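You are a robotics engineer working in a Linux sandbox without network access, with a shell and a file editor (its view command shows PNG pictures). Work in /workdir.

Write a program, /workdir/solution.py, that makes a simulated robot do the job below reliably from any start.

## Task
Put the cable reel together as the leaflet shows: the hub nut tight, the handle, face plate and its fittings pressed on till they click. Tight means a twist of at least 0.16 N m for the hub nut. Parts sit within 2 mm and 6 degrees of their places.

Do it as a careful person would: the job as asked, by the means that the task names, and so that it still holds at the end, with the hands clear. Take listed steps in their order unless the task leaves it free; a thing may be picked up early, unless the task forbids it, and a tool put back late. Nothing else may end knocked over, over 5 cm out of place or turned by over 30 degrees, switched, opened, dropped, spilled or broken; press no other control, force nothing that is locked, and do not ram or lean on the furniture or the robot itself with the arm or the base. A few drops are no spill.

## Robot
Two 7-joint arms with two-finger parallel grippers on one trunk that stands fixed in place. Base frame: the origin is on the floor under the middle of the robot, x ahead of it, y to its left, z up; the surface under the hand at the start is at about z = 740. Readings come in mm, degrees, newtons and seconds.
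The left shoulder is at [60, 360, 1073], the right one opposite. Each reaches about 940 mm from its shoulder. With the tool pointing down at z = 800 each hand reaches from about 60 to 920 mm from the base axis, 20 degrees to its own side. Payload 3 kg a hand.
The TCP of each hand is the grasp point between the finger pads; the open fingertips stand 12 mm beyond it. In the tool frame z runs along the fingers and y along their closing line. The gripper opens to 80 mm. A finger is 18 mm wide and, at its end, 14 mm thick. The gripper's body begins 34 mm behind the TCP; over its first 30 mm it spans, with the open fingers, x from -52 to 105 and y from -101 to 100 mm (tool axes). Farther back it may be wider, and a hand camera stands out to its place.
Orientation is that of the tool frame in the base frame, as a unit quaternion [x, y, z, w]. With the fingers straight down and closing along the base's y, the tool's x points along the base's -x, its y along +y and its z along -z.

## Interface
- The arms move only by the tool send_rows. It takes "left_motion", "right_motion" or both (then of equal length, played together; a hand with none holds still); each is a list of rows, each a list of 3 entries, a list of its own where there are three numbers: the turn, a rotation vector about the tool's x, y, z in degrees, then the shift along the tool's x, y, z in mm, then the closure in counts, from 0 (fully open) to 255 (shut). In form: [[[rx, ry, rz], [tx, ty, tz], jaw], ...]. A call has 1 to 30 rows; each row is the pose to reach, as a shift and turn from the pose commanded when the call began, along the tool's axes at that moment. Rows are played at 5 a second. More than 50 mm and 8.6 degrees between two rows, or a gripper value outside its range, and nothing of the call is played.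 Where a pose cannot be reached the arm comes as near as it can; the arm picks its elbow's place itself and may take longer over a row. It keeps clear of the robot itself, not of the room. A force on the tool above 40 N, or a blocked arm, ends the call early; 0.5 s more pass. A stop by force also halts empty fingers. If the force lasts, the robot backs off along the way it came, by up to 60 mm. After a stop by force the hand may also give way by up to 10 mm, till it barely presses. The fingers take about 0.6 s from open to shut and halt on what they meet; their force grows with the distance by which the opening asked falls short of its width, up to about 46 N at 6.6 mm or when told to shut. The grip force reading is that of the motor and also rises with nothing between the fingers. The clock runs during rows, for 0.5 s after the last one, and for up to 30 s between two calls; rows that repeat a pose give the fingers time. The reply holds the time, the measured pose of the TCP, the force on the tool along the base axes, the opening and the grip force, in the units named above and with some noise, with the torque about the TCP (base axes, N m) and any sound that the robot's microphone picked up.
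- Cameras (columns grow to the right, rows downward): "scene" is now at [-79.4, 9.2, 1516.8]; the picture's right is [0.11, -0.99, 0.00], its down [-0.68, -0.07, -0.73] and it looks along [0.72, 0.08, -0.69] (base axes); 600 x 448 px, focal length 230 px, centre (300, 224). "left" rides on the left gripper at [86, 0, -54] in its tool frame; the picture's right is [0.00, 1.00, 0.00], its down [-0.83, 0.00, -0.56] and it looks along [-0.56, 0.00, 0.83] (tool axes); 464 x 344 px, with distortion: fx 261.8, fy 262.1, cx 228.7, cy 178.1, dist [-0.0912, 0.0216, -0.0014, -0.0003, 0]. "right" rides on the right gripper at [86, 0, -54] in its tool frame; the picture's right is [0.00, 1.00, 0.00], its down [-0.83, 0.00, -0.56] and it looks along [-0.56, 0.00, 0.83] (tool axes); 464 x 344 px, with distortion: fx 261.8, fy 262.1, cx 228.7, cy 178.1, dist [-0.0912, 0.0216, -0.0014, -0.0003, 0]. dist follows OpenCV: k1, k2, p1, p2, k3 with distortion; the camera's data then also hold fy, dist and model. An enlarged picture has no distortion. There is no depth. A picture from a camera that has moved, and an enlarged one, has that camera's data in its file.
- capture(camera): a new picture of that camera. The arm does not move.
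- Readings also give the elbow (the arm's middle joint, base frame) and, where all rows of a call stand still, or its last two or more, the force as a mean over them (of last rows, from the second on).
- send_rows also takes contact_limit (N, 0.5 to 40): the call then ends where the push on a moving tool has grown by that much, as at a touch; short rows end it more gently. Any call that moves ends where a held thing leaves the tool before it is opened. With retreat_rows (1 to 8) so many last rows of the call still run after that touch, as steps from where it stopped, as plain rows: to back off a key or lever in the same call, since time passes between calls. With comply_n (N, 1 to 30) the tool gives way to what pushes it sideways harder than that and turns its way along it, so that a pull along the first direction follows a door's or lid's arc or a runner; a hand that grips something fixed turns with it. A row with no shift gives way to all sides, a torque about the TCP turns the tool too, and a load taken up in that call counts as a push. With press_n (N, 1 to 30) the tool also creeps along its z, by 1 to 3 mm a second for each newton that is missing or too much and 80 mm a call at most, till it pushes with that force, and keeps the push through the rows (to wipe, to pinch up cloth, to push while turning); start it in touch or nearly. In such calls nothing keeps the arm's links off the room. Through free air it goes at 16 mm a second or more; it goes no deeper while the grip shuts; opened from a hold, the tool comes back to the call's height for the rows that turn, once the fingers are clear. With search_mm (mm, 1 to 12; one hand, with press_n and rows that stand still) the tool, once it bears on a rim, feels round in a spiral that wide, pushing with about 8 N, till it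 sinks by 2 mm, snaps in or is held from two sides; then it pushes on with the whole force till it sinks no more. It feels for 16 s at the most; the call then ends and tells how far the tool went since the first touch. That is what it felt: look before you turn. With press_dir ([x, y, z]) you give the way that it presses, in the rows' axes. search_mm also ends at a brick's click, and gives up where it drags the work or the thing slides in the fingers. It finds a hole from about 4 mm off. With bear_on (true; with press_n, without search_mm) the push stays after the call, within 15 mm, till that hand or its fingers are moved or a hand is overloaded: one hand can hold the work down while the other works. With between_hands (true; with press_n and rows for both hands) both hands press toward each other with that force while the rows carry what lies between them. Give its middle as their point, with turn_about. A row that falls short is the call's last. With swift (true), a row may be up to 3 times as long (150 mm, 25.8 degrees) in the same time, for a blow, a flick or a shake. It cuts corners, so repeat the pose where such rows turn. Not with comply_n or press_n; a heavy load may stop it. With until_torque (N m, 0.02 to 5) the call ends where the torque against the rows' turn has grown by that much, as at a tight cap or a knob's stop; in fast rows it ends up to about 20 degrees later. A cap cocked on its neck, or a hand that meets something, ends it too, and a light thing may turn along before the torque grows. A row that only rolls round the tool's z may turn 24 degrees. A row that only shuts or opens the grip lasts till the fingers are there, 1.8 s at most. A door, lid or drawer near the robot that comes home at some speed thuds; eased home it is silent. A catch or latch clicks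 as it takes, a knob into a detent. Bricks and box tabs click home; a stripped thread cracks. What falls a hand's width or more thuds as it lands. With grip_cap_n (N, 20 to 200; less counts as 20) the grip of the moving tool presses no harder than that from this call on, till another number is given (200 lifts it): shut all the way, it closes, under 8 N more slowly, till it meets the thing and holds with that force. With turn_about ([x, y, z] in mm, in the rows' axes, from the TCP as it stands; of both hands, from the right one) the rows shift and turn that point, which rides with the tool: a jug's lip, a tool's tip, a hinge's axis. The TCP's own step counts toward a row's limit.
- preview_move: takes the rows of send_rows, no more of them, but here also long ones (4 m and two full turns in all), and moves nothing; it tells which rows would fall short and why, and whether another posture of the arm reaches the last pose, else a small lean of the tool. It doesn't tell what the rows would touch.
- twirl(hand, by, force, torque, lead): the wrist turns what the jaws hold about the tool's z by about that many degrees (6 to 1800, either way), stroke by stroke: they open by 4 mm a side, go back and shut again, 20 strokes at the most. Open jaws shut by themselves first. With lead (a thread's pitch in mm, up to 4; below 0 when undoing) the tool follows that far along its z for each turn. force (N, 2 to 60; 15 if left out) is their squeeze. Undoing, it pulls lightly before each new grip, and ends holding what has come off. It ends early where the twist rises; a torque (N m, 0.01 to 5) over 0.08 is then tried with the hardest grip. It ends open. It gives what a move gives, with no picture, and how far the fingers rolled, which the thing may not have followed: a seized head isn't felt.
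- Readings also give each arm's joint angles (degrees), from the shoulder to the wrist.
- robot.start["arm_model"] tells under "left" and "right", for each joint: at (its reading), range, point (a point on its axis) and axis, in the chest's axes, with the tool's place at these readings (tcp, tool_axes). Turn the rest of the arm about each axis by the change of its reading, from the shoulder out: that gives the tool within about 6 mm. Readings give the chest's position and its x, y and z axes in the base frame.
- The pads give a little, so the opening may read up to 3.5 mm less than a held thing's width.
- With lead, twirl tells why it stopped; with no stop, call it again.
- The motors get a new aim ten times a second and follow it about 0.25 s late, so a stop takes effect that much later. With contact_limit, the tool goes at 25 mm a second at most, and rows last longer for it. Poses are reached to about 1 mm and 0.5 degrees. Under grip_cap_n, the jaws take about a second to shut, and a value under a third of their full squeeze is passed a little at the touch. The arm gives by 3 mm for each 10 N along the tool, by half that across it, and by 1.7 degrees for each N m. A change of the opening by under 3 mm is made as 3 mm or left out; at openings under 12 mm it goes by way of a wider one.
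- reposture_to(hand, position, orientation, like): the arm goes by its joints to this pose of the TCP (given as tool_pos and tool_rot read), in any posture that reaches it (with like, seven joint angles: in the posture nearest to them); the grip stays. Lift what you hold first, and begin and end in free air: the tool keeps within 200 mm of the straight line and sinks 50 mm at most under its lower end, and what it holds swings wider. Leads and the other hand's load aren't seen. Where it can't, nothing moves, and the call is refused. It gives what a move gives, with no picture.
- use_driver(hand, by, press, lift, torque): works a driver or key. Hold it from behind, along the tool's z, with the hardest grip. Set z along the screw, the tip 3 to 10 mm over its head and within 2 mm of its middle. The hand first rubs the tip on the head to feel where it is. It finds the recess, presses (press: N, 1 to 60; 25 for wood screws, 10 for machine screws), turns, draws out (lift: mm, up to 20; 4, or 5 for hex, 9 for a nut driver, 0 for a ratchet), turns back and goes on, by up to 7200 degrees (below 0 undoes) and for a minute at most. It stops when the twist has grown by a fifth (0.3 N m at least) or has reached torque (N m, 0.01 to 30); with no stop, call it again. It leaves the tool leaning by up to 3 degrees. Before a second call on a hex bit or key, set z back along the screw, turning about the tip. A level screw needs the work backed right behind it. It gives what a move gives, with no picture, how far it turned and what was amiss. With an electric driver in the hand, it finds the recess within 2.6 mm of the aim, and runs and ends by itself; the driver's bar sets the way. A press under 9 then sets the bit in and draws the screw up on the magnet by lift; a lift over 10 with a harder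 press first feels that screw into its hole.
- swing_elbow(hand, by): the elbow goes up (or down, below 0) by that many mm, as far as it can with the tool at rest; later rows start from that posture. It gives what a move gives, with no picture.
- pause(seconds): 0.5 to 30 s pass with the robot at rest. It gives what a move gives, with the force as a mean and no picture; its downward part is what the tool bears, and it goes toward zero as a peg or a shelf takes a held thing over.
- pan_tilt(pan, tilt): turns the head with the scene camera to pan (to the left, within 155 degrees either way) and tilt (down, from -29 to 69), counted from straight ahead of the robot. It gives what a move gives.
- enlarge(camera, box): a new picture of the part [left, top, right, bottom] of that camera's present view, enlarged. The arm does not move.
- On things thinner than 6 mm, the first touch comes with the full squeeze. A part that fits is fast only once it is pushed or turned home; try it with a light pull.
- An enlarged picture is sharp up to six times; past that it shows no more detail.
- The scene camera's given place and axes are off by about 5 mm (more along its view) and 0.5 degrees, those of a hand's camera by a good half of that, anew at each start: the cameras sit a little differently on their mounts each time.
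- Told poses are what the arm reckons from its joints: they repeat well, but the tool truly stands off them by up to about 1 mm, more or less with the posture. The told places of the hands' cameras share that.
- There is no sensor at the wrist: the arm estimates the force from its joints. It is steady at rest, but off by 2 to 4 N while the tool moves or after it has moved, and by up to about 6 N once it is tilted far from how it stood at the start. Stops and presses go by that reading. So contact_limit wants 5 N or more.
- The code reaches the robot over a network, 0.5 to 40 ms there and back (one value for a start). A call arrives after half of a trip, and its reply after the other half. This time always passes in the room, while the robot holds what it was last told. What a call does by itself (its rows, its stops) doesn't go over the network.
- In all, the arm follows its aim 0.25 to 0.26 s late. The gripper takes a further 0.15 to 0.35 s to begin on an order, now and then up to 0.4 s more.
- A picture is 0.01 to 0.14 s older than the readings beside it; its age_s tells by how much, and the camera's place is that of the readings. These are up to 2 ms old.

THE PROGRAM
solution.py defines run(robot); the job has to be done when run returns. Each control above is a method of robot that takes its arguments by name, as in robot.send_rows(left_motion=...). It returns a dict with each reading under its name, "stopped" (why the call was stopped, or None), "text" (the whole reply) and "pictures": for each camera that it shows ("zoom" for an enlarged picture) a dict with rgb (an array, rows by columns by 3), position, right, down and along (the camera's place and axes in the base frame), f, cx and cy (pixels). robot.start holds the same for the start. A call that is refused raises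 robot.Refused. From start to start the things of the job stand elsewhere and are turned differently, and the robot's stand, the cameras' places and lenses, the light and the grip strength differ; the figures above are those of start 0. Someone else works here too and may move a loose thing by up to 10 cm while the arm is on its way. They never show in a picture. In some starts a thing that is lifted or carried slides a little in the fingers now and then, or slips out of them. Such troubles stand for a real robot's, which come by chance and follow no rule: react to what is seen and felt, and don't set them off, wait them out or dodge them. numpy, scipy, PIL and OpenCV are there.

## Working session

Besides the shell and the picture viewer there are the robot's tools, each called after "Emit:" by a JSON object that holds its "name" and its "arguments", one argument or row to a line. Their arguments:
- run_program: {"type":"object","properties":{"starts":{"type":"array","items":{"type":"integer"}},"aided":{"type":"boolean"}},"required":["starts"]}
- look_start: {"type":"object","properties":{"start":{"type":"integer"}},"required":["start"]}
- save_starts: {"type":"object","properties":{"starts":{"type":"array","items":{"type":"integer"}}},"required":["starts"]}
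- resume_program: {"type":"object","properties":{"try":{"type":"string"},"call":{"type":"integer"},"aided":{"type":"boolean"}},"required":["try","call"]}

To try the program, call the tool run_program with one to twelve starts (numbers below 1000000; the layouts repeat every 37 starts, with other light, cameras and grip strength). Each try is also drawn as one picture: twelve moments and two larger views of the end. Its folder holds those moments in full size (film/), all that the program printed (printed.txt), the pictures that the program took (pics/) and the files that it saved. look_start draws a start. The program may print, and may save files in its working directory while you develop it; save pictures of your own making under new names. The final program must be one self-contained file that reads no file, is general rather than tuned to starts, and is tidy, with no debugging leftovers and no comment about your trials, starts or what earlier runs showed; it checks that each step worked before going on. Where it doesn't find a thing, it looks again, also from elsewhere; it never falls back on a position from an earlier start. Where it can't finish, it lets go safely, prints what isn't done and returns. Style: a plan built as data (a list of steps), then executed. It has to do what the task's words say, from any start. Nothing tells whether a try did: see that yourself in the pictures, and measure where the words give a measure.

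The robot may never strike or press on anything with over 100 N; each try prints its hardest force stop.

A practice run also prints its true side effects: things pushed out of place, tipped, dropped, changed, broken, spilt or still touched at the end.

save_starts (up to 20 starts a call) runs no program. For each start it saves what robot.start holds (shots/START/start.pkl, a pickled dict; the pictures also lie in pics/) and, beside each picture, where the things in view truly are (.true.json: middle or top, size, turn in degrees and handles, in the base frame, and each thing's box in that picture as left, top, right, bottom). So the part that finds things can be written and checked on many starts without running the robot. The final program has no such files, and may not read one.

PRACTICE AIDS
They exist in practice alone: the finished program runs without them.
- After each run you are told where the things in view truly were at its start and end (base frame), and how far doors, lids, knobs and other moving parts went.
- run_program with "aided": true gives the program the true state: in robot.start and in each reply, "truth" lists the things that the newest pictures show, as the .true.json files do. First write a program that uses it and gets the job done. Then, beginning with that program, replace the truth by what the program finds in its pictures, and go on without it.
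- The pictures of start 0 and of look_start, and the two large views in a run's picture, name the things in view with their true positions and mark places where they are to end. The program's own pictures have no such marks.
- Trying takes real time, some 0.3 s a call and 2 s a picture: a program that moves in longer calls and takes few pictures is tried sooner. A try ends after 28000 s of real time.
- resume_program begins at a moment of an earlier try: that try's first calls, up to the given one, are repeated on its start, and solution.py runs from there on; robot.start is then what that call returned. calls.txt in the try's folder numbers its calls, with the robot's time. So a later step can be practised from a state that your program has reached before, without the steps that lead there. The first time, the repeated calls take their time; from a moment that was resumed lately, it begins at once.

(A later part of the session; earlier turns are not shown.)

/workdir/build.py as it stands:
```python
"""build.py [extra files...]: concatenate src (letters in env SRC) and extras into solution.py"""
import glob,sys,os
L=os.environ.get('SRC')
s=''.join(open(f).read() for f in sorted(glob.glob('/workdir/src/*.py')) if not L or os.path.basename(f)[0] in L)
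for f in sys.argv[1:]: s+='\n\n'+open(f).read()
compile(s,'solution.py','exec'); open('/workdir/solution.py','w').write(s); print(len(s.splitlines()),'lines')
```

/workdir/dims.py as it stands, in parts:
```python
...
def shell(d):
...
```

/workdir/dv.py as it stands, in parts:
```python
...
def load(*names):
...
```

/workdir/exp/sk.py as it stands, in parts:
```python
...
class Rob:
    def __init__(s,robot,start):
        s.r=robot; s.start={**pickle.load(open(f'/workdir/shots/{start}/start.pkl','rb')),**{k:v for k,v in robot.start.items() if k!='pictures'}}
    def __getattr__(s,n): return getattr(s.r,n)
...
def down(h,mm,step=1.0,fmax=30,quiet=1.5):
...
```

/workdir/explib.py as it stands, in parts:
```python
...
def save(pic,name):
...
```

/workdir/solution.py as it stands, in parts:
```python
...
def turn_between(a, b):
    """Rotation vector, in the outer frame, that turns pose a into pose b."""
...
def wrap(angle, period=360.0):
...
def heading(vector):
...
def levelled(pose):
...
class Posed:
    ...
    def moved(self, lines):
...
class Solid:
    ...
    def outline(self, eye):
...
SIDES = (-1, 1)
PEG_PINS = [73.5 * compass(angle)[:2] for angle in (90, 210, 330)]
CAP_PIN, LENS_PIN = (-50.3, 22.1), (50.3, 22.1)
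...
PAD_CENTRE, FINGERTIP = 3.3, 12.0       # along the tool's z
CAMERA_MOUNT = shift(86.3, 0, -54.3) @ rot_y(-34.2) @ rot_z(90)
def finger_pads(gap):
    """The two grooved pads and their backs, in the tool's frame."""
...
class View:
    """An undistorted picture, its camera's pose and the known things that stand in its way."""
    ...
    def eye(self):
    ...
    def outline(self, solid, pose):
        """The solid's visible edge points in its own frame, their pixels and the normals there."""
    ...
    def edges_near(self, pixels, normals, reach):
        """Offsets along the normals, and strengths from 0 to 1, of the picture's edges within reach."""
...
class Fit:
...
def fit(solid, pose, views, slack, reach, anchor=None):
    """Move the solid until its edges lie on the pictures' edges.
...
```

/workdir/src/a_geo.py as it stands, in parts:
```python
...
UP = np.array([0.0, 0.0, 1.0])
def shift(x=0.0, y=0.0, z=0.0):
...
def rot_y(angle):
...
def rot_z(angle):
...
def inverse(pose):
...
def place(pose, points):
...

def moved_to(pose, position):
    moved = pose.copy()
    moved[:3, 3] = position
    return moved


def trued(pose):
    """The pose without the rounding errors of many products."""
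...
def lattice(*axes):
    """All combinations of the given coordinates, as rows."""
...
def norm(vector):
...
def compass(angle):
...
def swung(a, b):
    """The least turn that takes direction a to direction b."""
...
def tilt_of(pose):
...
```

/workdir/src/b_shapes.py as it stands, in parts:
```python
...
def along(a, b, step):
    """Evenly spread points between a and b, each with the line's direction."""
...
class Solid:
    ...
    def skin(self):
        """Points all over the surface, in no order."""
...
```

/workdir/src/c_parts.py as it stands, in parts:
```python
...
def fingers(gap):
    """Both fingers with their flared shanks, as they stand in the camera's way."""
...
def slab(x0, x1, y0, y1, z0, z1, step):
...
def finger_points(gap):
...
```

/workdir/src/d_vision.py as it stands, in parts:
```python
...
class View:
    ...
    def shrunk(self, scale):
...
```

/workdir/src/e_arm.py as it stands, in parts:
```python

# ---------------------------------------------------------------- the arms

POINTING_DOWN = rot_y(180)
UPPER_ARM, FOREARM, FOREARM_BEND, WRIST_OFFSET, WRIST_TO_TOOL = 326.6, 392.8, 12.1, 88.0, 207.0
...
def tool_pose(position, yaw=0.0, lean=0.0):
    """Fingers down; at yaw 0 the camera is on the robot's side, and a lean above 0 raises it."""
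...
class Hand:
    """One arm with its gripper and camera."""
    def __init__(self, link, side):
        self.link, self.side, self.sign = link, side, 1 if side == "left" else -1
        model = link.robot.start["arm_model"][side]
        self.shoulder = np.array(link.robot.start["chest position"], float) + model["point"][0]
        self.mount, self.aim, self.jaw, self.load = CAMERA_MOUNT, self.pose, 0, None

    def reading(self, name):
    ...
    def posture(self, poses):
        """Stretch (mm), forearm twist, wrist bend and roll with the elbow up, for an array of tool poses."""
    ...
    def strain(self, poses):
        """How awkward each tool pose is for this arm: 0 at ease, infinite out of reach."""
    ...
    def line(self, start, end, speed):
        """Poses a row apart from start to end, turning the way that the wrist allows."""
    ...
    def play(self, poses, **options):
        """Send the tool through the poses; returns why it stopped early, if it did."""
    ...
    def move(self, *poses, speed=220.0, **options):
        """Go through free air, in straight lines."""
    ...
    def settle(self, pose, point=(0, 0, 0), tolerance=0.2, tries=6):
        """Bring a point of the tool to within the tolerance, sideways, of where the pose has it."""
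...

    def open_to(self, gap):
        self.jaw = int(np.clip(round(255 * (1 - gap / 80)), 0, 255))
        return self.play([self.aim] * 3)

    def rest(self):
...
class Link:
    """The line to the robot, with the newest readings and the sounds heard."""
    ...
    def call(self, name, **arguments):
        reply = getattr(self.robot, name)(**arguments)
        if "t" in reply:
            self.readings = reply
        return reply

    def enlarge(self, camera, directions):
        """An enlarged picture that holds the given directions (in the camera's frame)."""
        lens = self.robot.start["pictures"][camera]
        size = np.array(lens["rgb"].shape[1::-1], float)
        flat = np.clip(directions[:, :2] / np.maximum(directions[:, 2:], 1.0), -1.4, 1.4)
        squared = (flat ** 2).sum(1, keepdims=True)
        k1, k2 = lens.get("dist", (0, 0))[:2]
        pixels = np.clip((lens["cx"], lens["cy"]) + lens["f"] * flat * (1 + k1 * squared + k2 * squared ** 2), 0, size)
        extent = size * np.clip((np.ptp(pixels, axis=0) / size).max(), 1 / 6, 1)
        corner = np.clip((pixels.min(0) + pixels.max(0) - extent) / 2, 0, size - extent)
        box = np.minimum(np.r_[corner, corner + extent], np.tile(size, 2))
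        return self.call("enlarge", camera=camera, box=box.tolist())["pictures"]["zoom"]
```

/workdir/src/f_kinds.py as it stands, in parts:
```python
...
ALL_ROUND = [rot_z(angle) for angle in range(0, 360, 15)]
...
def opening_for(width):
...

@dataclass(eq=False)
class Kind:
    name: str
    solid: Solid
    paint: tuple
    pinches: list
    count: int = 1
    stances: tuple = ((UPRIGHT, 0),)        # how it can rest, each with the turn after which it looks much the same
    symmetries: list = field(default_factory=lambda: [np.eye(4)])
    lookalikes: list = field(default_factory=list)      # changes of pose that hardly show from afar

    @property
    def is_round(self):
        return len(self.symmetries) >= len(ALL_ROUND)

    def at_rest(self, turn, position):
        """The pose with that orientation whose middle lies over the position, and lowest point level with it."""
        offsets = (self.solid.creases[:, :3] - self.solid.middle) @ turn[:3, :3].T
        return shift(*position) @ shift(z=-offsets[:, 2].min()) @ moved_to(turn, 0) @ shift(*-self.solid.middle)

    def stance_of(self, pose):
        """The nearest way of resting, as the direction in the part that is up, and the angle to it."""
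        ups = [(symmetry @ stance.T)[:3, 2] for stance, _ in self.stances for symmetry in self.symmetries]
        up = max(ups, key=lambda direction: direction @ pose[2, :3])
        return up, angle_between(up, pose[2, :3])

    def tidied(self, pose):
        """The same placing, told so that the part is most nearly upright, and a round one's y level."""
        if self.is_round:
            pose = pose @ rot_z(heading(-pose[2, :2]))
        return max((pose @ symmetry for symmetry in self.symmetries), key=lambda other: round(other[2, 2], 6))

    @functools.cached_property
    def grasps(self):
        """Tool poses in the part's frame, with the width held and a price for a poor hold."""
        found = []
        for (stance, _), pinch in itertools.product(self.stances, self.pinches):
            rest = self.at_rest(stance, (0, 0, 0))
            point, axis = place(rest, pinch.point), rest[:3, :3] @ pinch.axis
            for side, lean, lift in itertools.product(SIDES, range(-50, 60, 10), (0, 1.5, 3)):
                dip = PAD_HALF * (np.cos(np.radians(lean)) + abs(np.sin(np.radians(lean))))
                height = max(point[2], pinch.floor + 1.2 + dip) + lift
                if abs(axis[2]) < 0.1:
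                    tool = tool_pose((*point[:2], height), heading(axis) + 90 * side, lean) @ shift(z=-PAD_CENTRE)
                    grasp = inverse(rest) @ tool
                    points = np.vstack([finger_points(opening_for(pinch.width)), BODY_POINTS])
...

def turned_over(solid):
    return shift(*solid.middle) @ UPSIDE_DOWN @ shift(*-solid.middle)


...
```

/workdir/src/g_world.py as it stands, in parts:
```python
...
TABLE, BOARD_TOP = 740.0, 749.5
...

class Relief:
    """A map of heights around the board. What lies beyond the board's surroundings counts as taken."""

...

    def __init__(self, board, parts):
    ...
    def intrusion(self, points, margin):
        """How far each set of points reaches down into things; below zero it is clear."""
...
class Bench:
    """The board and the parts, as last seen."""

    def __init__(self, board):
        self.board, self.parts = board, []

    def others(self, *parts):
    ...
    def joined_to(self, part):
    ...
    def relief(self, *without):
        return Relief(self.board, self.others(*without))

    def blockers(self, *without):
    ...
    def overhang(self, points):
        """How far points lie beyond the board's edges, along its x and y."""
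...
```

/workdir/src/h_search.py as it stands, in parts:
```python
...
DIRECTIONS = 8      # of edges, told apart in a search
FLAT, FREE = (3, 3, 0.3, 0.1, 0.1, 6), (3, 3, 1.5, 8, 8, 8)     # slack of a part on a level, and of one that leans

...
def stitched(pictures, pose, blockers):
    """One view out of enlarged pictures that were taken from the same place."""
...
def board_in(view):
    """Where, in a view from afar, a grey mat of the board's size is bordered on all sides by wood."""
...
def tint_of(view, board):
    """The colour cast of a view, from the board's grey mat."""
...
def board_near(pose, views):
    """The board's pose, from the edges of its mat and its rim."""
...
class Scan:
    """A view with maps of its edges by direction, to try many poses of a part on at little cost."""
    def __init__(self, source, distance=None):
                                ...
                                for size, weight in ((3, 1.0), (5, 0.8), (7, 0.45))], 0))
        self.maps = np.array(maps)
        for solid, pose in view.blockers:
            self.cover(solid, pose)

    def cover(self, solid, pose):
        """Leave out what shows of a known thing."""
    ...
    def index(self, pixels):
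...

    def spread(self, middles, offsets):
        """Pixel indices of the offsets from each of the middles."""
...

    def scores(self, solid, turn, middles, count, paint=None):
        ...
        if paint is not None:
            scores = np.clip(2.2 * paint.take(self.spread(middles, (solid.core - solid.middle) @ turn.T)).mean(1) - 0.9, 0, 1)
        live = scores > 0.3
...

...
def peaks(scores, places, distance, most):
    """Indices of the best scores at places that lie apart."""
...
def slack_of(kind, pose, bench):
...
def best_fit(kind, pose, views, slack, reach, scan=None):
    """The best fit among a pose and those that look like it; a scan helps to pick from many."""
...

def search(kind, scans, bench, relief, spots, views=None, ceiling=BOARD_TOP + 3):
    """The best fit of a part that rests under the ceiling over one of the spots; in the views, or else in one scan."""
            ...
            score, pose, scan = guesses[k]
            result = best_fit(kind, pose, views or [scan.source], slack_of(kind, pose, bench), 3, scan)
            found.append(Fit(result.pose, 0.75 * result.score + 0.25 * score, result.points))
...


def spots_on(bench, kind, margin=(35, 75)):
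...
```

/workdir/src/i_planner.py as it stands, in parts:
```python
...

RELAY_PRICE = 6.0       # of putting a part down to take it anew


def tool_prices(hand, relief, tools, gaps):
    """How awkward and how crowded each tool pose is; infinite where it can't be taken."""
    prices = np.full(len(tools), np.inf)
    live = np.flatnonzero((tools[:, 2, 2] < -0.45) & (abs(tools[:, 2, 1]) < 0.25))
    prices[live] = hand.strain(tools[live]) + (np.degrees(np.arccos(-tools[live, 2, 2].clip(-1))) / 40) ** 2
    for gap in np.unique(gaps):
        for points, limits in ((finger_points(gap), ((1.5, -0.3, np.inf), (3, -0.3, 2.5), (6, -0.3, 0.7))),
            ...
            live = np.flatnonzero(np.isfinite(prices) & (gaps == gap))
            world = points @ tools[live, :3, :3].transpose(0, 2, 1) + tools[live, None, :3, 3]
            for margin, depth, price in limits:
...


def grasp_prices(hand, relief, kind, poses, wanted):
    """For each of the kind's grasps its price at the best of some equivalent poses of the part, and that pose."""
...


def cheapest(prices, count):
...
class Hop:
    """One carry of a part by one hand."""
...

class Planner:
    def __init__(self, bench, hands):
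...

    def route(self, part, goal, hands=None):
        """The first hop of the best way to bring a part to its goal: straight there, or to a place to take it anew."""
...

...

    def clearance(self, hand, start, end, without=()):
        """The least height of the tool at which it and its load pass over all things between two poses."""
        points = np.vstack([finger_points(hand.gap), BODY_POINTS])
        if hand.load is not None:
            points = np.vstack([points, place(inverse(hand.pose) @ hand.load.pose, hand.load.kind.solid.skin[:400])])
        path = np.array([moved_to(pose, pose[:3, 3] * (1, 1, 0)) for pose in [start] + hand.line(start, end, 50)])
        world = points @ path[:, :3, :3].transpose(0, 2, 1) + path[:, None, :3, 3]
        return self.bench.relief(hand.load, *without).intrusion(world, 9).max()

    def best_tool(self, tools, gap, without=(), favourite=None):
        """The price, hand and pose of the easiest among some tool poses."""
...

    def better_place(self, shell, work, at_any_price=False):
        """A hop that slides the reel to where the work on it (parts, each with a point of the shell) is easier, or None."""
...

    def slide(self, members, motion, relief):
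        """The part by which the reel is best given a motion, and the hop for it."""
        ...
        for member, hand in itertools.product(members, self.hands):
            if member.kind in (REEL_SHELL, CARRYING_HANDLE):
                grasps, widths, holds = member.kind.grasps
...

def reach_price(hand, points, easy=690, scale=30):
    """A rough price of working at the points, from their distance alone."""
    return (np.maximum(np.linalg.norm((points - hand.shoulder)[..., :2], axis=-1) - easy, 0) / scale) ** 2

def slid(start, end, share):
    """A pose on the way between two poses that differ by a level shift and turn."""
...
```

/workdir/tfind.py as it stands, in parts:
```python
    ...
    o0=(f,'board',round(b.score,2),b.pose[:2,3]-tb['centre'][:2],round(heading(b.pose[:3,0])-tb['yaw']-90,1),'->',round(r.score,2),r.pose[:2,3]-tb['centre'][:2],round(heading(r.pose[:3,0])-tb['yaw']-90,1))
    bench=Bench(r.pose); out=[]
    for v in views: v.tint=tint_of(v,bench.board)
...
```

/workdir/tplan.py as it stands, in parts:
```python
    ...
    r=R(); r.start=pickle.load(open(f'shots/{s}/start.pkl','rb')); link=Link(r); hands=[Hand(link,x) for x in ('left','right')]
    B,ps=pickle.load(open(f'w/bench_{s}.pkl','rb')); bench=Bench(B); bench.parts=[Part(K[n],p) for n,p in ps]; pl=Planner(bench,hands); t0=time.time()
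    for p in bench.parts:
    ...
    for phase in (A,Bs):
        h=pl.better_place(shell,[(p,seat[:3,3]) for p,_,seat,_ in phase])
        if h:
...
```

```bash
cd /workdir && python - <<'EOF'
p='/workdir/src/g_world.py'; s=open(p).read()
a=s.index("@dataclass(eq=False)\nclass Part"); b=s.index("class Relief")
s=s[:a]+'''@dataclass(eq=False)
class Part:
    kind: Kind
    placing: np.ndarray     # in the frame of its host or holder, else of the base
    host: "Part" = None
    holder: Hand = None
    is_sure: bool = False   # whether the way it lies is known well enough to take it

    @property
    def frame(self):
        carrier = self.host or self.holder
        return np.eye(4) if carrier is None else carrier.pose

    @property
    def pose(self):
        return self.frame @ self.placing

    @property
    def middle(self):
        return place(self.pose, self.kind.solid.middle)

    @property
    def root(self):
        return self if self.host is None else self.host.root

    def seen_at(self, pose):
        """Take this as its pose; what it is joined to goes along."""
        root = self.root
        root.placing = trued(inverse(root.frame) @ pose @ inverse(self.pose) @ root.pose)

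    def hand_over(self, host=None, holder=None):
        """Let another part or a hand carry it from now on, or nothing."""
        pose, self.host, self.holder = self.pose, host, holder
        self.placing = inverse(self.frame) @ pose


'''+s[b:]
s=s.replace("return Relief(self.board, self.others(*without))","return Relief(self.board, [other for other in self.others(*without) if other.holder is None])")
s=s.replace('''    def __init__(self, board):
        self.board, self.parts = board, []
''','''    def __init__(self):
        self.board, self.parts = None, []

    def loose(self, kind):
        return [part for part in self.parts if part.kind is kind and part.host is None]

    def the(self, kind):
        return next(part for part in self.parts if part.kind is kind)

    def held_by(self, hand):
        return next((part for part in self.parts if part.holder is hand), None)
''')
s+='''
    def settled(self, kind, pose, limit):
        """The pose laid flat on the board or the table, if it is within a limit (degrees) of that."""
        up, angle = kind.stance_of(pose)
        middle, turn = place(pose, kind.solid.middle), swung(pose[:3, :3] @ up, UP) @ pose
        level = BOARD_TOP if self.overhang(middle).max() < 0 else TABLE
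        flat = kind.at_rest(turn, (*middle[:2], level))
        return flat if angle < limit and norm(place(flat, kind.solid.middle) - middle) < 0.5 * limit else pose
'''
open(p,'w').write(s)

p='/workdir/src/f_kinds.py'; s=open(p).read()
s=s.replace('''

def turned_over''','''
    @functools.cached_property
    def fitting_prices(self):
        """For each grasp, the price of fitting the part with it: fingers along the part's upright are best."""
        grasps, _, holds = self.grasps
        return holds + (np.degrees(np.arccos(abs(grasps[:, 2, 2]).clip(0, 1))) / 22) ** 2


def turned_over''')
open(p,'w').write(s)

p='/workdir/src/i_planner.py'; s=open(p).read()
s=s.replace('''def tool_prices(hand, relief, tools, gaps):
    """How awkward and how crowded each tool pose is; infinite where it can't be taken."""
    prices = np.full(len(tools), np.inf)
    live = np.flatnonzero((tools[:, 2, 2] < -0.45) & (abs(tools[:, 2, 1]) < 0.25))
    prices[live] = hand.strain(tools[live]) + (np.degrees(np.arccos(-tools[live, 2, 2].clip(-1))) / 40) ** 2
''','''def arm_prices(hand, tools):
    """How awkward each tool pose is; infinite where it can't be taken."""
    prices = np.full(len(tools), np.inf)
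    live = np.flatnonzero((tools[:, 2, 2] < -0.45) & (abs(tools[:, 2, 1]) < 0.25))
    prices[live] = hand.strain(tools[live]) + (np.degrees(np.arccos(-tools[live, 2, 2].clip(-1))) / 40) ** 2
    return prices


def tool_prices(hand, relief, tools, gaps):
    """How awkward and how crowded each tool pose is."""
    prices = arm_prices(hand, tools)
''')
s=s.replace('''def grasp_prices(hand, relief, kind, poses, wanted):''','''def grasp_prices(hand, relief, kind, poses, wanted=slice(None)):''')
a=s.index("    def route(self"); b=s.index("    def clearance(self")
s=s[:a]+'''    def route(self, part, goal, favourite=None):
        """The first hop of the best way to bring a part to its goal: straight there, or to a place to take it anew."""
        kind, relief, symmetries = part.kind, self.bench.relief(part), np.array(part.kind.symmetries)
        grasps, widths, holds = kind.grasps
        takes, starts, gives, ends = {}, {}, {}, {}
        for hand in self.hands:
            takes[hand], starts[hand] = grasp_prices(hand, relief, kind, kind.tidied(part.pose) @ symmetries)
            gives[hand], ends[hand] = grasp_prices(hand, relief, kind, goal @ symmetries)
            takes[hand] += 1.5 * (hand is not favourite)
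            gives[hand] += kind.fitting_prices

        def hop(hand, prices, poses, is_last):
            k = np.argmin(takes[hand] + prices)
            return Hop(takes[hand][k] + prices[k], hand, grasps[k], widths[k], starts[hand][k], poses[k], is_last)

        best = min((hop(hand, gives[hand], ends[hand], True) for hand in self.hands), key=price_of)
        if best.price < RELAY_PRICE + min(prices.min() for prices in takes.values()) + 1:
            return best
        for rest in self.rests(part, goal, relief, takes, gives):
            onward = min(np.min(grasp_prices(hand, relief, kind, rest @ symmetries, cheapest(gives[hand], 60))[0] + gives[hand])
                         for hand in self.hands)
            onward = RELAY_PRICE + min(onward, 30 + tilt_of(kind.tidied(rest)) / 6)
            for hand, slope in itertools.product(self.hands, (0, -10, 10) if kind.is_round else (0,)):
                tipped = shift(*kind.solid.middle) @ rot_y(slope) @ shift(*-kind.solid.middle)
                extra = holds + onward + 0.1 * abs(slope)
                prices, poses = grasp_prices(hand, relief, kind, shift(z=0.5 + 0.13 * abs(slope)) @ rest @ symmetries @ tipped,
                                             np.flatnonzero(takes[hand] + extra < best.price))
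                best = min(best, hop(hand, prices + extra, poses, False), key=price_of)
        return best

    def spots(self, part, relief, pricing, most):
        """The best few places on the board with room to put a part down."""
        solid = part.kind.solid
        spots = place(self.bench.board, lattice(*(np.arange(-half, half, 10) for half in BOARD_HALF), [0]))
        size = np.linalg.norm((solid.creases[:, :3] - solid.middle)[:, :2 if solid.radius > 40 else 3], axis=1).max()
        room, inside = relief.room(spots) - size, -self.bench.overhang(spots).max(1) - min(size, 40)
        prices = np.minimum(pricing(spots), 50) + np.exp(2 - room / 25) + np.exp(1 - inside / 15)
        return spots[peaks(np.where((room > 8) & (inside > 10), 100 - prices, 0), spots, 70, most)]

    def rests(self, part, goal, relief, takes, gives):
        """Poses at which a part could be put down on its way."""
        def pricing(spots):
            way = np.linalg.norm(spots - part.middle, axis=1) + np.linalg.norm(spots - goal[:3, 3], axis=1)
            return way / 300 + sum(np.min([prices[hand].min() + reach_price(hand, spots, 660) for hand in self.hands], 0)
                                   for prices in (takes, gives))

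        for spot, (stance, period) in itertools.product(self.spots(part, relief, pricing, 4), part.kind.stances[:2]):
            for yaw in range(0, 360, 360 if part.kind.is_round and not period else 30):
                yield part.kind.at_rest(rot_z(yaw) @ stance, spot)

'''+s[b:]
s=s.replace('''        points = np.vstack([finger_points(hand.gap), BODY_POINTS])
        if hand.load is not None:
            points = np.vstack([points, place(inverse(hand.pose) @ hand.load.pose, hand.load.kind.solid.skin[:400])])
''','''        points, load = np.vstack([finger_points(hand.gap), BODY_POINTS]), self.bench.held_by(hand)
        if load:
            points = np.vstack([points, place(load.placing, load.kind.solid.skin[:900])])
''').replace("self.bench.relief(hand.load, *without).intrusion","self.bench.relief().intrusion").replace("def clearance(self, hand, start, end, without=()):","def clearance(self, hand, start, end):")
a=s.index("    def better_place(self"); b=s.index("    def slide(self")
s=s[:a]+'''    def better_place(self, shell, work):
        """The member and hop by which to slide the reel to where some work is easier, or None if it should stay.

        work: loose parts, each with its seat in the shell's frame.
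        """
        bench, members = self.bench, self.bench.joined_to(shell)
        relief, here = bench.relief(*members), shell.pose
        offsets, yaws = lattice(np.arange(-240, 241, 20), np.arange(-240, 241, 20), [0]), np.arange(-180, 180, 15)
        poses = np.tile([rot_z(yaw) @ moved_to(here, 0) for yaw in yaws], (len(offsets), 1, 1))
        poses[:, :3, 3] = here[:3, 3] + np.repeat(offsets, len(yaws), 0)
        effort = np.add.outer(np.linalg.norm(offsets, axis=1) / 150, abs(yaws) / 120).ravel()
        is_free = relief.room(spread(poses, np.vstack([REEL_RIM, REEL_BOW, REEL_BOW * (1, 1.12, 1)]))).min(1) > 8
        is_borne = (bench.overhang(spread(poses, REEL_FEET)).max(2) < (-55, -5, -5)).all(1)
        prices = np.where(effort == 0, 8.0 * ~is_free + 8.0 * ~is_borne, np.where(is_free & is_borne, 4 + effort, np.inf))
        poses, effort, prices = (column[np.isfinite(prices)] for column in (poses, effort, prices))
        prices += sum(self.work_prices(part, poses @ seat) for part, seat in work)
        for part, _ in work:
            prices += (np.maximum(185 - np.linalg.norm(poses[:, :2, 3] - part.middle[:2], axis=1), 0) / 30) ** 2
        body = np.vstack([REEL_RIM, REEL_BOW if len(members) > 1 else REEL_BOW[REEL_BOW[:, 1] > -115]])
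        for k in cheapest(prices, 1500):
            if effort[k] == 0:
                return None
            room = relief.room(spread(np.array([slid(here, poses[k], share) for share in np.linspace(0, 1, 20)]), body))
            if room.min() >= min(7, room[0].min()):
                member, hop = self.slide(members, poses[k] @ inverse(here), relief)
                if hop.price < 14:
                    return member, hop
        return None

    def work_prices(self, part, goals):
        """A rough price of bringing a part to each of many goals."""
        kind, relief, symmetries = part.kind, self.bench.relief(part), np.array(part.kind.symmetries)
        grasps = kind.grasps[0]
        prices = RELAY_PRICE + kind.solid.radius / 6 + np.min([reach_price(hand, goals[:, :3, 3]) for hand in self.hands], 0)
        for hand in self.hands:
            takes = grasp_prices(hand, relief, kind, kind.tidied(part.pose) @ symmetries)[0] + kind.fitting_prices
            order = cheapest(takes, 60)
            for k in order[np.sort(np.unique(grasps[order, :3, :3].round(1), axis=0, return_index=True)[1])[:6]]:
                for symmetry in symmetries[:len(ALL_ROUND):6 if kind.is_round else 1]:
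                    live = takes[k] < prices
                    prices[live] = np.minimum(prices[live], takes[k] + arm_prices(hand, goals[live] @ (symmetry @ grasps[k])))
        return prices

'''+s[b:]
s=s.replace("RELAY_PRICE = 6.0       # of putting a part down to take it anew\n",'''RELAY_PRICE = 6.0       # of putting a part down to take it anew
REEL_RIM = np.array([94 * compass(angle) for angle in range(0, 360, 10)])
REEL_BOW = np.vstack([slab(-53, 53, -147, -147, 0, 0, 12)] + [slab(s * 53, s * 53, -135, -90, 0, 0, 12) for s in SIDES])
REEL_FEET = np.array([(0, 0, 0), (-45, -105, 0), (45, -105, 0)])
''')
s=s.replace('''class Planner:''','''def price_of(hop):
    return hop.price


class Planner:''')
s=s.replace("world = points @ tools[live, :3, :3].transpose(0, 2, 1) + tools[live, None, :3, 3]","world = spread(tools[live], points)")
s=s.replace('''        world = points @ path[:, :3, :3].transpose(0, 2, 1) + path[:, None, :3, 3]
        return self.bench.relief().intrusion(world, 9).max()''','''        return self.bench.relief().intrusion(spread(path, points), 9).max()''')
s=s.replace("def reach_price(hand, points, easy=690, scale=30):","def reach_price(hand, points, easy=690):").replace("- easy, 0) / scale) ** 2","- easy, 0) / 30) ** 2")
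open(p,'w').write(s)

p='/workdir/src/a_geo.py'; s=open(p).read()
s=s.replace('''def moved_to(''','''def spread(poses, points):
    """The points placed by each of an array of poses."""
    return points @ poses[:, :3, :3].transpose(0, 2, 1) + poses[:, None, :3, 3]


def moved_to(''')
open(p,'w').write(s)
p='/workdir/src/h_search.py'; s=open(p).read()
s=s.replace("def spread(self, middles, offsets)","def indices(self, middles, offsets)").replace("self.spread(","self.indices(")
open(p,'w').write(s)
for f in ('tplan.py','tfind.py'):
    s=open('/workdir/'+f).read()
    s=s.replace("bench=Bench(B);","bench=Bench(); bench.board=B;").replace("bench=Bench(r.pose);","bench=Bench(); bench.board=r.pose;").replace("[(p,seat[:3,3]) for p,_,seat,_ in phase]","[(p,shift(z=47.5*(host is plate))@seat) for p,host,seat,_ in phase]")
    open('/workdir/'+f,'w').write(s)
EOF
export OMP_NUM_THREADS=1; (python tplan.py 0 1 2 3 4 5 7 8 > w/a.txt 2>&1 &  python tplan.py 9 10 12 13 15 17 19 > w/b.txt 2>&1; wait); cat w/a.txt w/b.txt | sed 's/|hand/\|H/; s/\. */ /g'
```

```text
0 SLIDE l 0 [792 204 ]->[772 204 ] 109->169|H l2|guid l2|wash l2/10|drum l2|wash l2/10|nut l2|SLIDE l 0 [772 204 ]->[632 224 ] 169->-176|plat r6/20|modu l2/10|cap l2|lens r2/10|peg r7/40|peg l12/50|peg l57> r8/40 4s
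1 SLIDE l 0 [689 145 ]->[649 85 ] -164->-164|H l3/20|guid l2/10|wash r2|drum l2|wash r2|nut l5/20|plat r2|modu l2|cap l2|lens l2|peg r16> l2|peg r56> r10/40|peg l12/50 5s
2 hand l2|guid l4/20|wash l2/10|drum l2/10|wash l9/30|nut l2/10|SLIDE l 0 [811 122 ]->[751 82 ] -90->120|plat r4/20|modu l4/10|cap l2/10|lens r5/20|peg r10/50|peg l11/40|peg l9/40 3s
3 hand l3/10|guid l2/10|wash r2|drum l2|wash r3/20|nut l2/10|plat r2|modu l2/10|cap l2|lens r2/10|peg l2/10|peg l8/40|peg l12/40 3s
4 SLIDE l 0 [790 113 ]->[770 173 ] 5->-115|H l2/10|guid l3/10|wash l2|drum l2|wash l2/10|nut l2|SLIDE l 0 [770 173 ]->[650 113 ] -115->-85|plat r2|modu l2|cap l2/10|lens r2|peg r54> r10/50|peg l9/50|peg l11> l2 5s
5 SLIDE l 0 [707 231 ]->[707 131 ] 95->-55|H l2/10|guid l2/10|wash l2/10|drum l2|wash l2/10|nut r4/20|SLIDE l 0 [707 131 ]->[647 171 ] -55->-100|plat r2/10|modu l2|cap l3/20|lens r2/10|peg r54> l53> r8/40|peg r8/40|peg l17> l2 4s
7 SLIDE l 0 [787 87 ]->[707 27 ] 97->157|H l2|guid l2/10|wash r2|drum l2|wash l2/10|nut r2|plat r2|modu l2|cap l2/10|lens r2|peg l54> r8/40|peg r13> r3/20|peg r10/40 4s
8 SLIDE l 0 [698 74 ]->[658 54 ] -2->-47|H l3/10|guid r2|wash r2|drum l2|wash r2|nut l2/10|plat r2|modu l2|cap l2|lens r2/10|peg l11/40|peg r53> l10/40|peg l12> l2 5s
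9 hand l3/10|guid r2|wash r2/10|drum l2|wash r2|nut r2/10|SLIDE r 0 [661 -29 ]->[601 11 ] -90->-75|plat r2|modu l2|cap r2|lens NONE|peg r55> r7/40|peg r12> r2/10|peg l54> l11/40 6s
10 hand l2/10|guid l3/20|wash l2/10|drum l2|wash l2/10|nut l2/10|SLIDE l 0 [810 168 ]->[690 168 ] -90->-90|plat r7/30|modu l2|cap l3/10|lens r4/20|peg l2|peg r10/40|peg NONE 3s
12 hand l3/20|guid r2/10|wash r2|drum l2|wash l5/30|nut l2|plat l2|modu l2/10|cap l2|lens l2|peg r55> l10/40|peg l20> l2|peg l54> r8/40 5s
13 hand l3/10|guid r2/10|wash l2/10|drum l2|wash l2|nut l6/40|SLIDE l 0 [760 112 ]->[600 212 ] -126->-96|plat r2/10|modu l2|cap l2|lens l2|peg r54> r10/50|peg r8/40|peg l9/40 4s
15 SLIDE r 0 [791 16 ]->[711 -64 ] -60->-165|H l2/10|guid l2|wash NONE|drum l2|wash r2|nut r2/10|SLIDE r 0 [711 -64 ]->[651 36 ] -165->-165|plat r2|modu l2|cap r2|lens r2/10|peg r10/50|peg r15> r2/10|peg r8/40 4s
17 hand l2/10|guid r2|wash r2/10|drum l2|wash r2/10|nut r2/10|SLIDE r 0 [760 -30 ]->[640 -50 ] -90->-120|plat r2|modu r2/10|cap r2/10|lens r2|peg r59> r8/40|peg r11> r2/10|peg r9/40 4s
19 SLIDE l 0 [828 89 ]->[768 129 ] -110->-110|H l2/10|guid l2|wash l2|drum l2|wash l2/10|nut l2|SLIDE l 0 [768 129 ]->[668 169 ] -110->-155|plat r3/20|modu l2|cap l2/10|lens r2|peg r54> r12/60|peg l12/40|peg r6/40 4s
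```

```bash
cd /workdir && python - <<'EOF'
p='/workdir/src/i_planner.py'; s=open(p).read()
s=s.replace('''        prices += sum(self.work_prices(part, poses @ seat) for part, seat in work)
''','''        prices += np.min([reach_price(hand, poses[:, :3, 3]) for hand in self.hands], 0)
        prices += sum(self.work_prices(part, poses @ seat) for part, seat in work)
''')
s=s.replace('''    def better_place(self''','''    def viewpoints(self, point, distance, gap, favourite, without):
        """A hand, and two tool poses from which it sees a point from different sides."""
        turns = np.array([tool_pose((0, 0, 0), yaw, lean) for yaw in range(0, 360, 20) for lean in (-15, 0, 15, 30)])
        tools = turns @ CAMERA_MOUNT @ shift(z=-distance) @ inverse(CAMERA_MOUNT) @ shift(*-place(CAMERA_MOUNT, (0, 0, 0)))
        tools[:, :3, 3] += point
        relief, sights = self.bench.relief(*without), turns[:, :3, :3] @ CAMERA_MOUNT[:3, 2]
        hidden = relief.intrusion(point - sights[:, None] * np.arange(18, distance, 4)[:, None], 6) > 0
        alike, options = sights @ sights.T > np.cos(np.radians(35)), []
        for hand in self.hands:
            prices = tool_prices(hand, relief, shift(z=-12) @ tools, np.full(len(tools), gap)) + 8 * hidden
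            pairs = np.add.outer(prices, prices) + 12 * alike + 0.5 * (3 - np.einsum("aij,bij->ab", turns, turns) + 1)
            first, second = np.unravel_index(pairs.argmin(), pairs.shape)
            options.append((pairs.min() + 2 * (hand is not favourite), hand, tools[first], tools[second]))
        return min(options, key=lambda option: option[0])

    def better_place(self''')
s=s.replace("turns @ CAMERA_MOUNT @ shift(z=-distance) @ inverse(CAMERA_MOUNT) @ shift(*-place(CAMERA_MOUNT, (0, 0, 0)))","turns @ shift(*-place(CAMERA_MOUNT, (0, 0, distance)))")
s=s.replace('''0.5 * (3 - np.einsum("aij,bij->ab", turns, turns) + 1)''','''0.5 * (4 - np.einsum("aij,bij->ab", turns, turns))''')
open(p,'w').write(s)

p='/workdir/src/e_arm.py'; s=open(p).read()
s=s.replace("self.mount, self.aim, self.jaw, self.load = CAMERA_MOUNT, self.pose, 0, None","self.mount, self.tint, self.aim, self.jaw = CAMERA_MOUNT, 1.0, self.pose, 0")
s=s.replace('''    def open_to(self, gap):
        self.jaw = int(np.clip(round(255 * (1 - gap / 80)), 0, 255))
        return self.play([self.aim] * 3)
''','''    def set_jaw(self, gap):
        """The opening to ask for with the next rows."""
        self.jaw = int(np.clip(round(255 * (1 - gap / 80)), 0, 255))

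    def open_to(self, gap):
        self.set_jaw(gap)
        return self.play([self.aim] * 3)

    def creep(self, pose, limit):
        """Go slowly to a pose, or until the tool touches something."""
        return self.play(self.line(self.aim, pose, 25), contact_limit=limit)

    def push(self, force, rows=6, **options):
        """Press straight down."""
        return self.play([self.aim] * rows, press_n=force, press_dir=(-self.aim[2, :3]).tolist(), **options)
''')
s=s.replace('''        if "t" in reply:
            self.readings = reply
''','''        if "t" in reply:
            self.readings = reply
        self.sounds += [line for line in reply["text"].splitlines() if line.startswith("heard")]
''')
s=s.replace('''        return self.call("enlarge", camera=camera, box=box.tolist())["pictures"]["zoom"]''','''        return self.zoom(camera, box)

    def zoom(self, camera, box):
        return self.call("enlarge", camera=camera, box=[float(side) for side in box])["pictures"]["zoom"]

    def has_snapped(self):
        return any("snap" in sound or "click" in sound for sound in self.sounds)''')
s=s.replace('''POINTING_DOWN = rot_y(180)''','''class Setback(Exception):
    """A step went wrong, and may be tried anew."""


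POINTING_DOWN = rot_y(180)''').replace("# ---------------------------------------------------------------- the arms\n\nclass Setback","# ---------------------------------------------------------------- the arms\n\nclass Setback")
open(p,'w').write(s)
EOF
cat > src/j_mover.py <<'EOF'


# ---------------------------------------------------------------- moving about the bench

PARKING = np.array([400.0, 480.0, 1050.0])      # of the left hand; the right one's lies opposite
SAFE_HEIGHT = BOARD_TOP + 110                   # of an empty hand, over any part wherever it has been put


class Mover:
    """Takes the hands about, one at a time, and notices when a load is lost."""

    def __init__(self, link, bench):
        self.bench, self.hands = bench, [Hand(link, side) for side in ("left", "right")]
        self.planner, self.active, self.widths = Planner(bench, self.hands), None, {}

    def park(self, hand):
        spot = tool_pose(PARKING * (1, hand.sign, 1))
        if norm(hand.pose[:3, 3] - spot[:3, 3]) > 10:
            hand.move(shift(z=max(BOARD_TOP + 170 - hand.aim[2, 3], 0)) @ hand.aim, spot)

    def use(self, hand):
        if self.active not in (None, hand):
            self.park(self.active)
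        self.active = hand

    def travel(self, hand, target, gap=None):
        """Go to a pose over whatever lies between, opening or closing the empty fingers on the way."""
        self.use(hand)
        start, is_far = hand.aim, norm((target - hand.aim)[:2, 3]) > 70
        level = self.planner.clearance(hand, start, target, gap or hand.gap) + 8
        if is_far and not self.bench.held_by(hand):
            level = max(level, SAFE_HEIGHT)
        rise, descent = (shift(z=max(level - pose[2, 3], 0)) @ pose for pose in (start, target))
        if rise[2, 3] > start[2, 3] + 0.5:
            self.go(hand, rise, 150)
        if gap is not None:
            hand.set_jaw(gap)
        self.go(hand, descent, 220 if is_far else 140)
        if descent[2, 3] > target[2, 3] + 0.5:
            self.go(hand, target, 100)

    def go(self, hand, pose, speed):
        """Go straight through free air, and make sure of getting there with the load."""
        stopped = hand.move(pose, speed=speed)
        self.check_load(hand)
        if stopped or norm((hand.pose - pose)[:3, 3]) > 8 or norm(turn_between(hand.pose, pose)) > 5:
            raise Setback(f"the {hand.side} hand fell short of its aim ({stopped})")

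    def lift(self, hand, height, speed=80):
        self.go(hand, shift(z=height) @ hand.aim, speed)

    def grip(self, hand, part, width):
        """Shut the fingers on a part; they centre it between them."""
        hand.open_to(0)
        if not width - 4.5 < hand.gap < width + 2.5:
            found = hand.gap
            hand.open_to(opening_for(width))
            part.is_sure = False
            raise Setback(f"the fingers shut at {found:.1f} mm on the {part.kind.name}, not at {width:.1f} mm")
        self.widths[hand] = hand.gap

    def release(self, hand, part, host=None):
        hand.open_to(opening_for(self.widths[hand] + 1))
        part.hand_over(host=host)

    def check_load(self, hand):
        part = self.bench.held_by(hand)
        if part and hand.gap < 0.55 * self.widths[hand]:
            part.hand_over()
            self.bench.lose(part)
            raise Setback(f"the {part.kind.name} slipped out of the fingers")
EOF
cat > src/k_eyes.py <<'EOF'


# ---------------------------------------------------------------- looking

FOUND, SEEN = 0.45, 0.3     # least scores of a part that was searched for, and of one that was expected there
TILES = [(left, top, left + 232, top + 172) for left in (0, 116, 232) for top in (0, 110)]
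STATIONS = [(-135, 225, 320), (-90, 110, 290), (-170, 330, 350)]    # of the left hand's surveys, from the board's middle


class Eyes:
    """Finds the board and the parts, and keeps the bench's record of them true."""

    def __init__(self, link, bench, mover):
        self.link, self.bench, self.mover, self.refuted = link, bench, mover, []

    def view(self, hand, points, pad, *without):
        """A close view of some points by the hand's camera."""
        hand.rest()
        camera = hand.pose @ hand.mount
        local = place(inverse(camera), points)
        picture = self.link.enlarge(hand.side, np.vstack([local + (pad, pad, 0), local - (pad, pad, 0)]))
        return View(picture, camera, [(fingers(round(hand.gap)), hand.pose)] + self.bench.blockers(*without), hand.tint)

    def panorama(self, hand, station):
        x, y, z = station
        self.mover.use(hand)
        hand.set_jaw(80)
        self.mover.travel(hand, self.bench.board @ tool_pose((x, y, z)))
        hand.rest()
        pictures = [self.link.zoom(hand.side, tile) for tile in TILES]
        view = stitched(pictures, hand.pose @ hand.mount, [(fingers(80), hand.pose)])
        view.tint = hand.tint = tint_of(view, self.bench.board)
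        return view

    def calibrate(self, hand):
        """Find how the camera sits on its hand, from its view of the finger pads over the mat."""
        best = Fit(np.eye(4))
        for x, y, yaw in ((-110, 150, -90), (-60, 230, -40), (-110, 60, -130)):
            self.mover.travel(hand, self.bench.board @ tool_pose((x, hand.sign * y, 150), hand.sign * yaw), gap=42)
            hand.rest()
            pads, views = finger_pads(hand.gap), []
            for side in SIDES:
                local = place(inverse(CAMERA_MOUNT), pads.creases[side * pads.creases[:, 1] > 0, :3])
                views.append(View(self.link.enlarge(hand.side, np.vstack([local + (9, 9, 0), local - (9, 9, 0)])), CAMERA_MOUNT))
            for offset in lattice((-4, 0, 4), (-4, 0, 4), (-6, 0, 6)) @ CAMERA_MOUNT[:3, :3].T:
                result = fit(pads, shift(*offset), views, (2.5, 2.5, 5, 0.3, 0.3, 0.3), 2.5, np.eye(4), CAMERA_MOUNT)
                if result.score > best.score:
                    best = fit(pads, result.pose, views, (2.5, 2.5, 5, 0.3, 0.3, 0.3), 0.8, np.eye(4), CAMERA_MOUNT)
                    best.score = max(best.score, result.score)
            if best.score > 0.5:
                break
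        hand.mount = inverse(best.pose) @ CAMERA_MOUNT

    def find_board(self):
        """Find the board from the head, then closely from both hands; returns the hands' views."""
        for hand in self.mover.hands:
            self.mover.park(hand)
        for pan, tilt, box in ((5, 46, (130, 97, 470, 351)), (15, 42, (70, 52, 530, 396)), (-10, 50, (70, 52, 530, 396))):
            self.link.call("pan_tilt", pan=pan, tilt=tilt)
            picture = self.link.zoom("scene", box)
            camera = shift(*picture["position"])
            camera[:3, :3] = np.transpose([picture[axis] for axis in ("right", "down", "along")])
            rough, views = board_in(View(picture, trued(camera))), []
            if rough.score > 0.1:
                self.bench.board = rough.pose
                for hand in self.mover.hands:
                    self.calibrate(hand)
                    views.append(self.panorama(hand, np.multiply(STATIONS[0], (1, hand.sign, 1))))
                close = board_near(rough.pose, views)
                if close.score > 0.25:
                    self.bench.board = close.pose
                    return views
        raise Setback("the work board isn't to be seen")

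    def take_stock(self, views, kinds, ceiling=BOARD_TOP + 3):
        """Search the views for one part of each of the kinds; returns those that don't show."""
        bench, scans, missing = self.bench, [Scan(view) for view in views], []
        for kind in kinds:
            for scan in scans:
                scan.allow_for(bench.blockers(), keep_surfaces=ceiling > BOARD_TOP + 3)
            spots = spots_on(bench, kind)
            for middle, radius in ([(part.middle, kind.solid.radius) for part in bench.parts if part.kind is kind]
                                   + [(middle, 12) for other, middle in self.refuted if other is kind]):
                spots = spots[np.linalg.norm((spots - middle)[:, :2], axis=1) > radius]
            result = search(kind, scans, bench, bench.relief(), spots, ceiling=ceiling)
            if result.score > FOUND:
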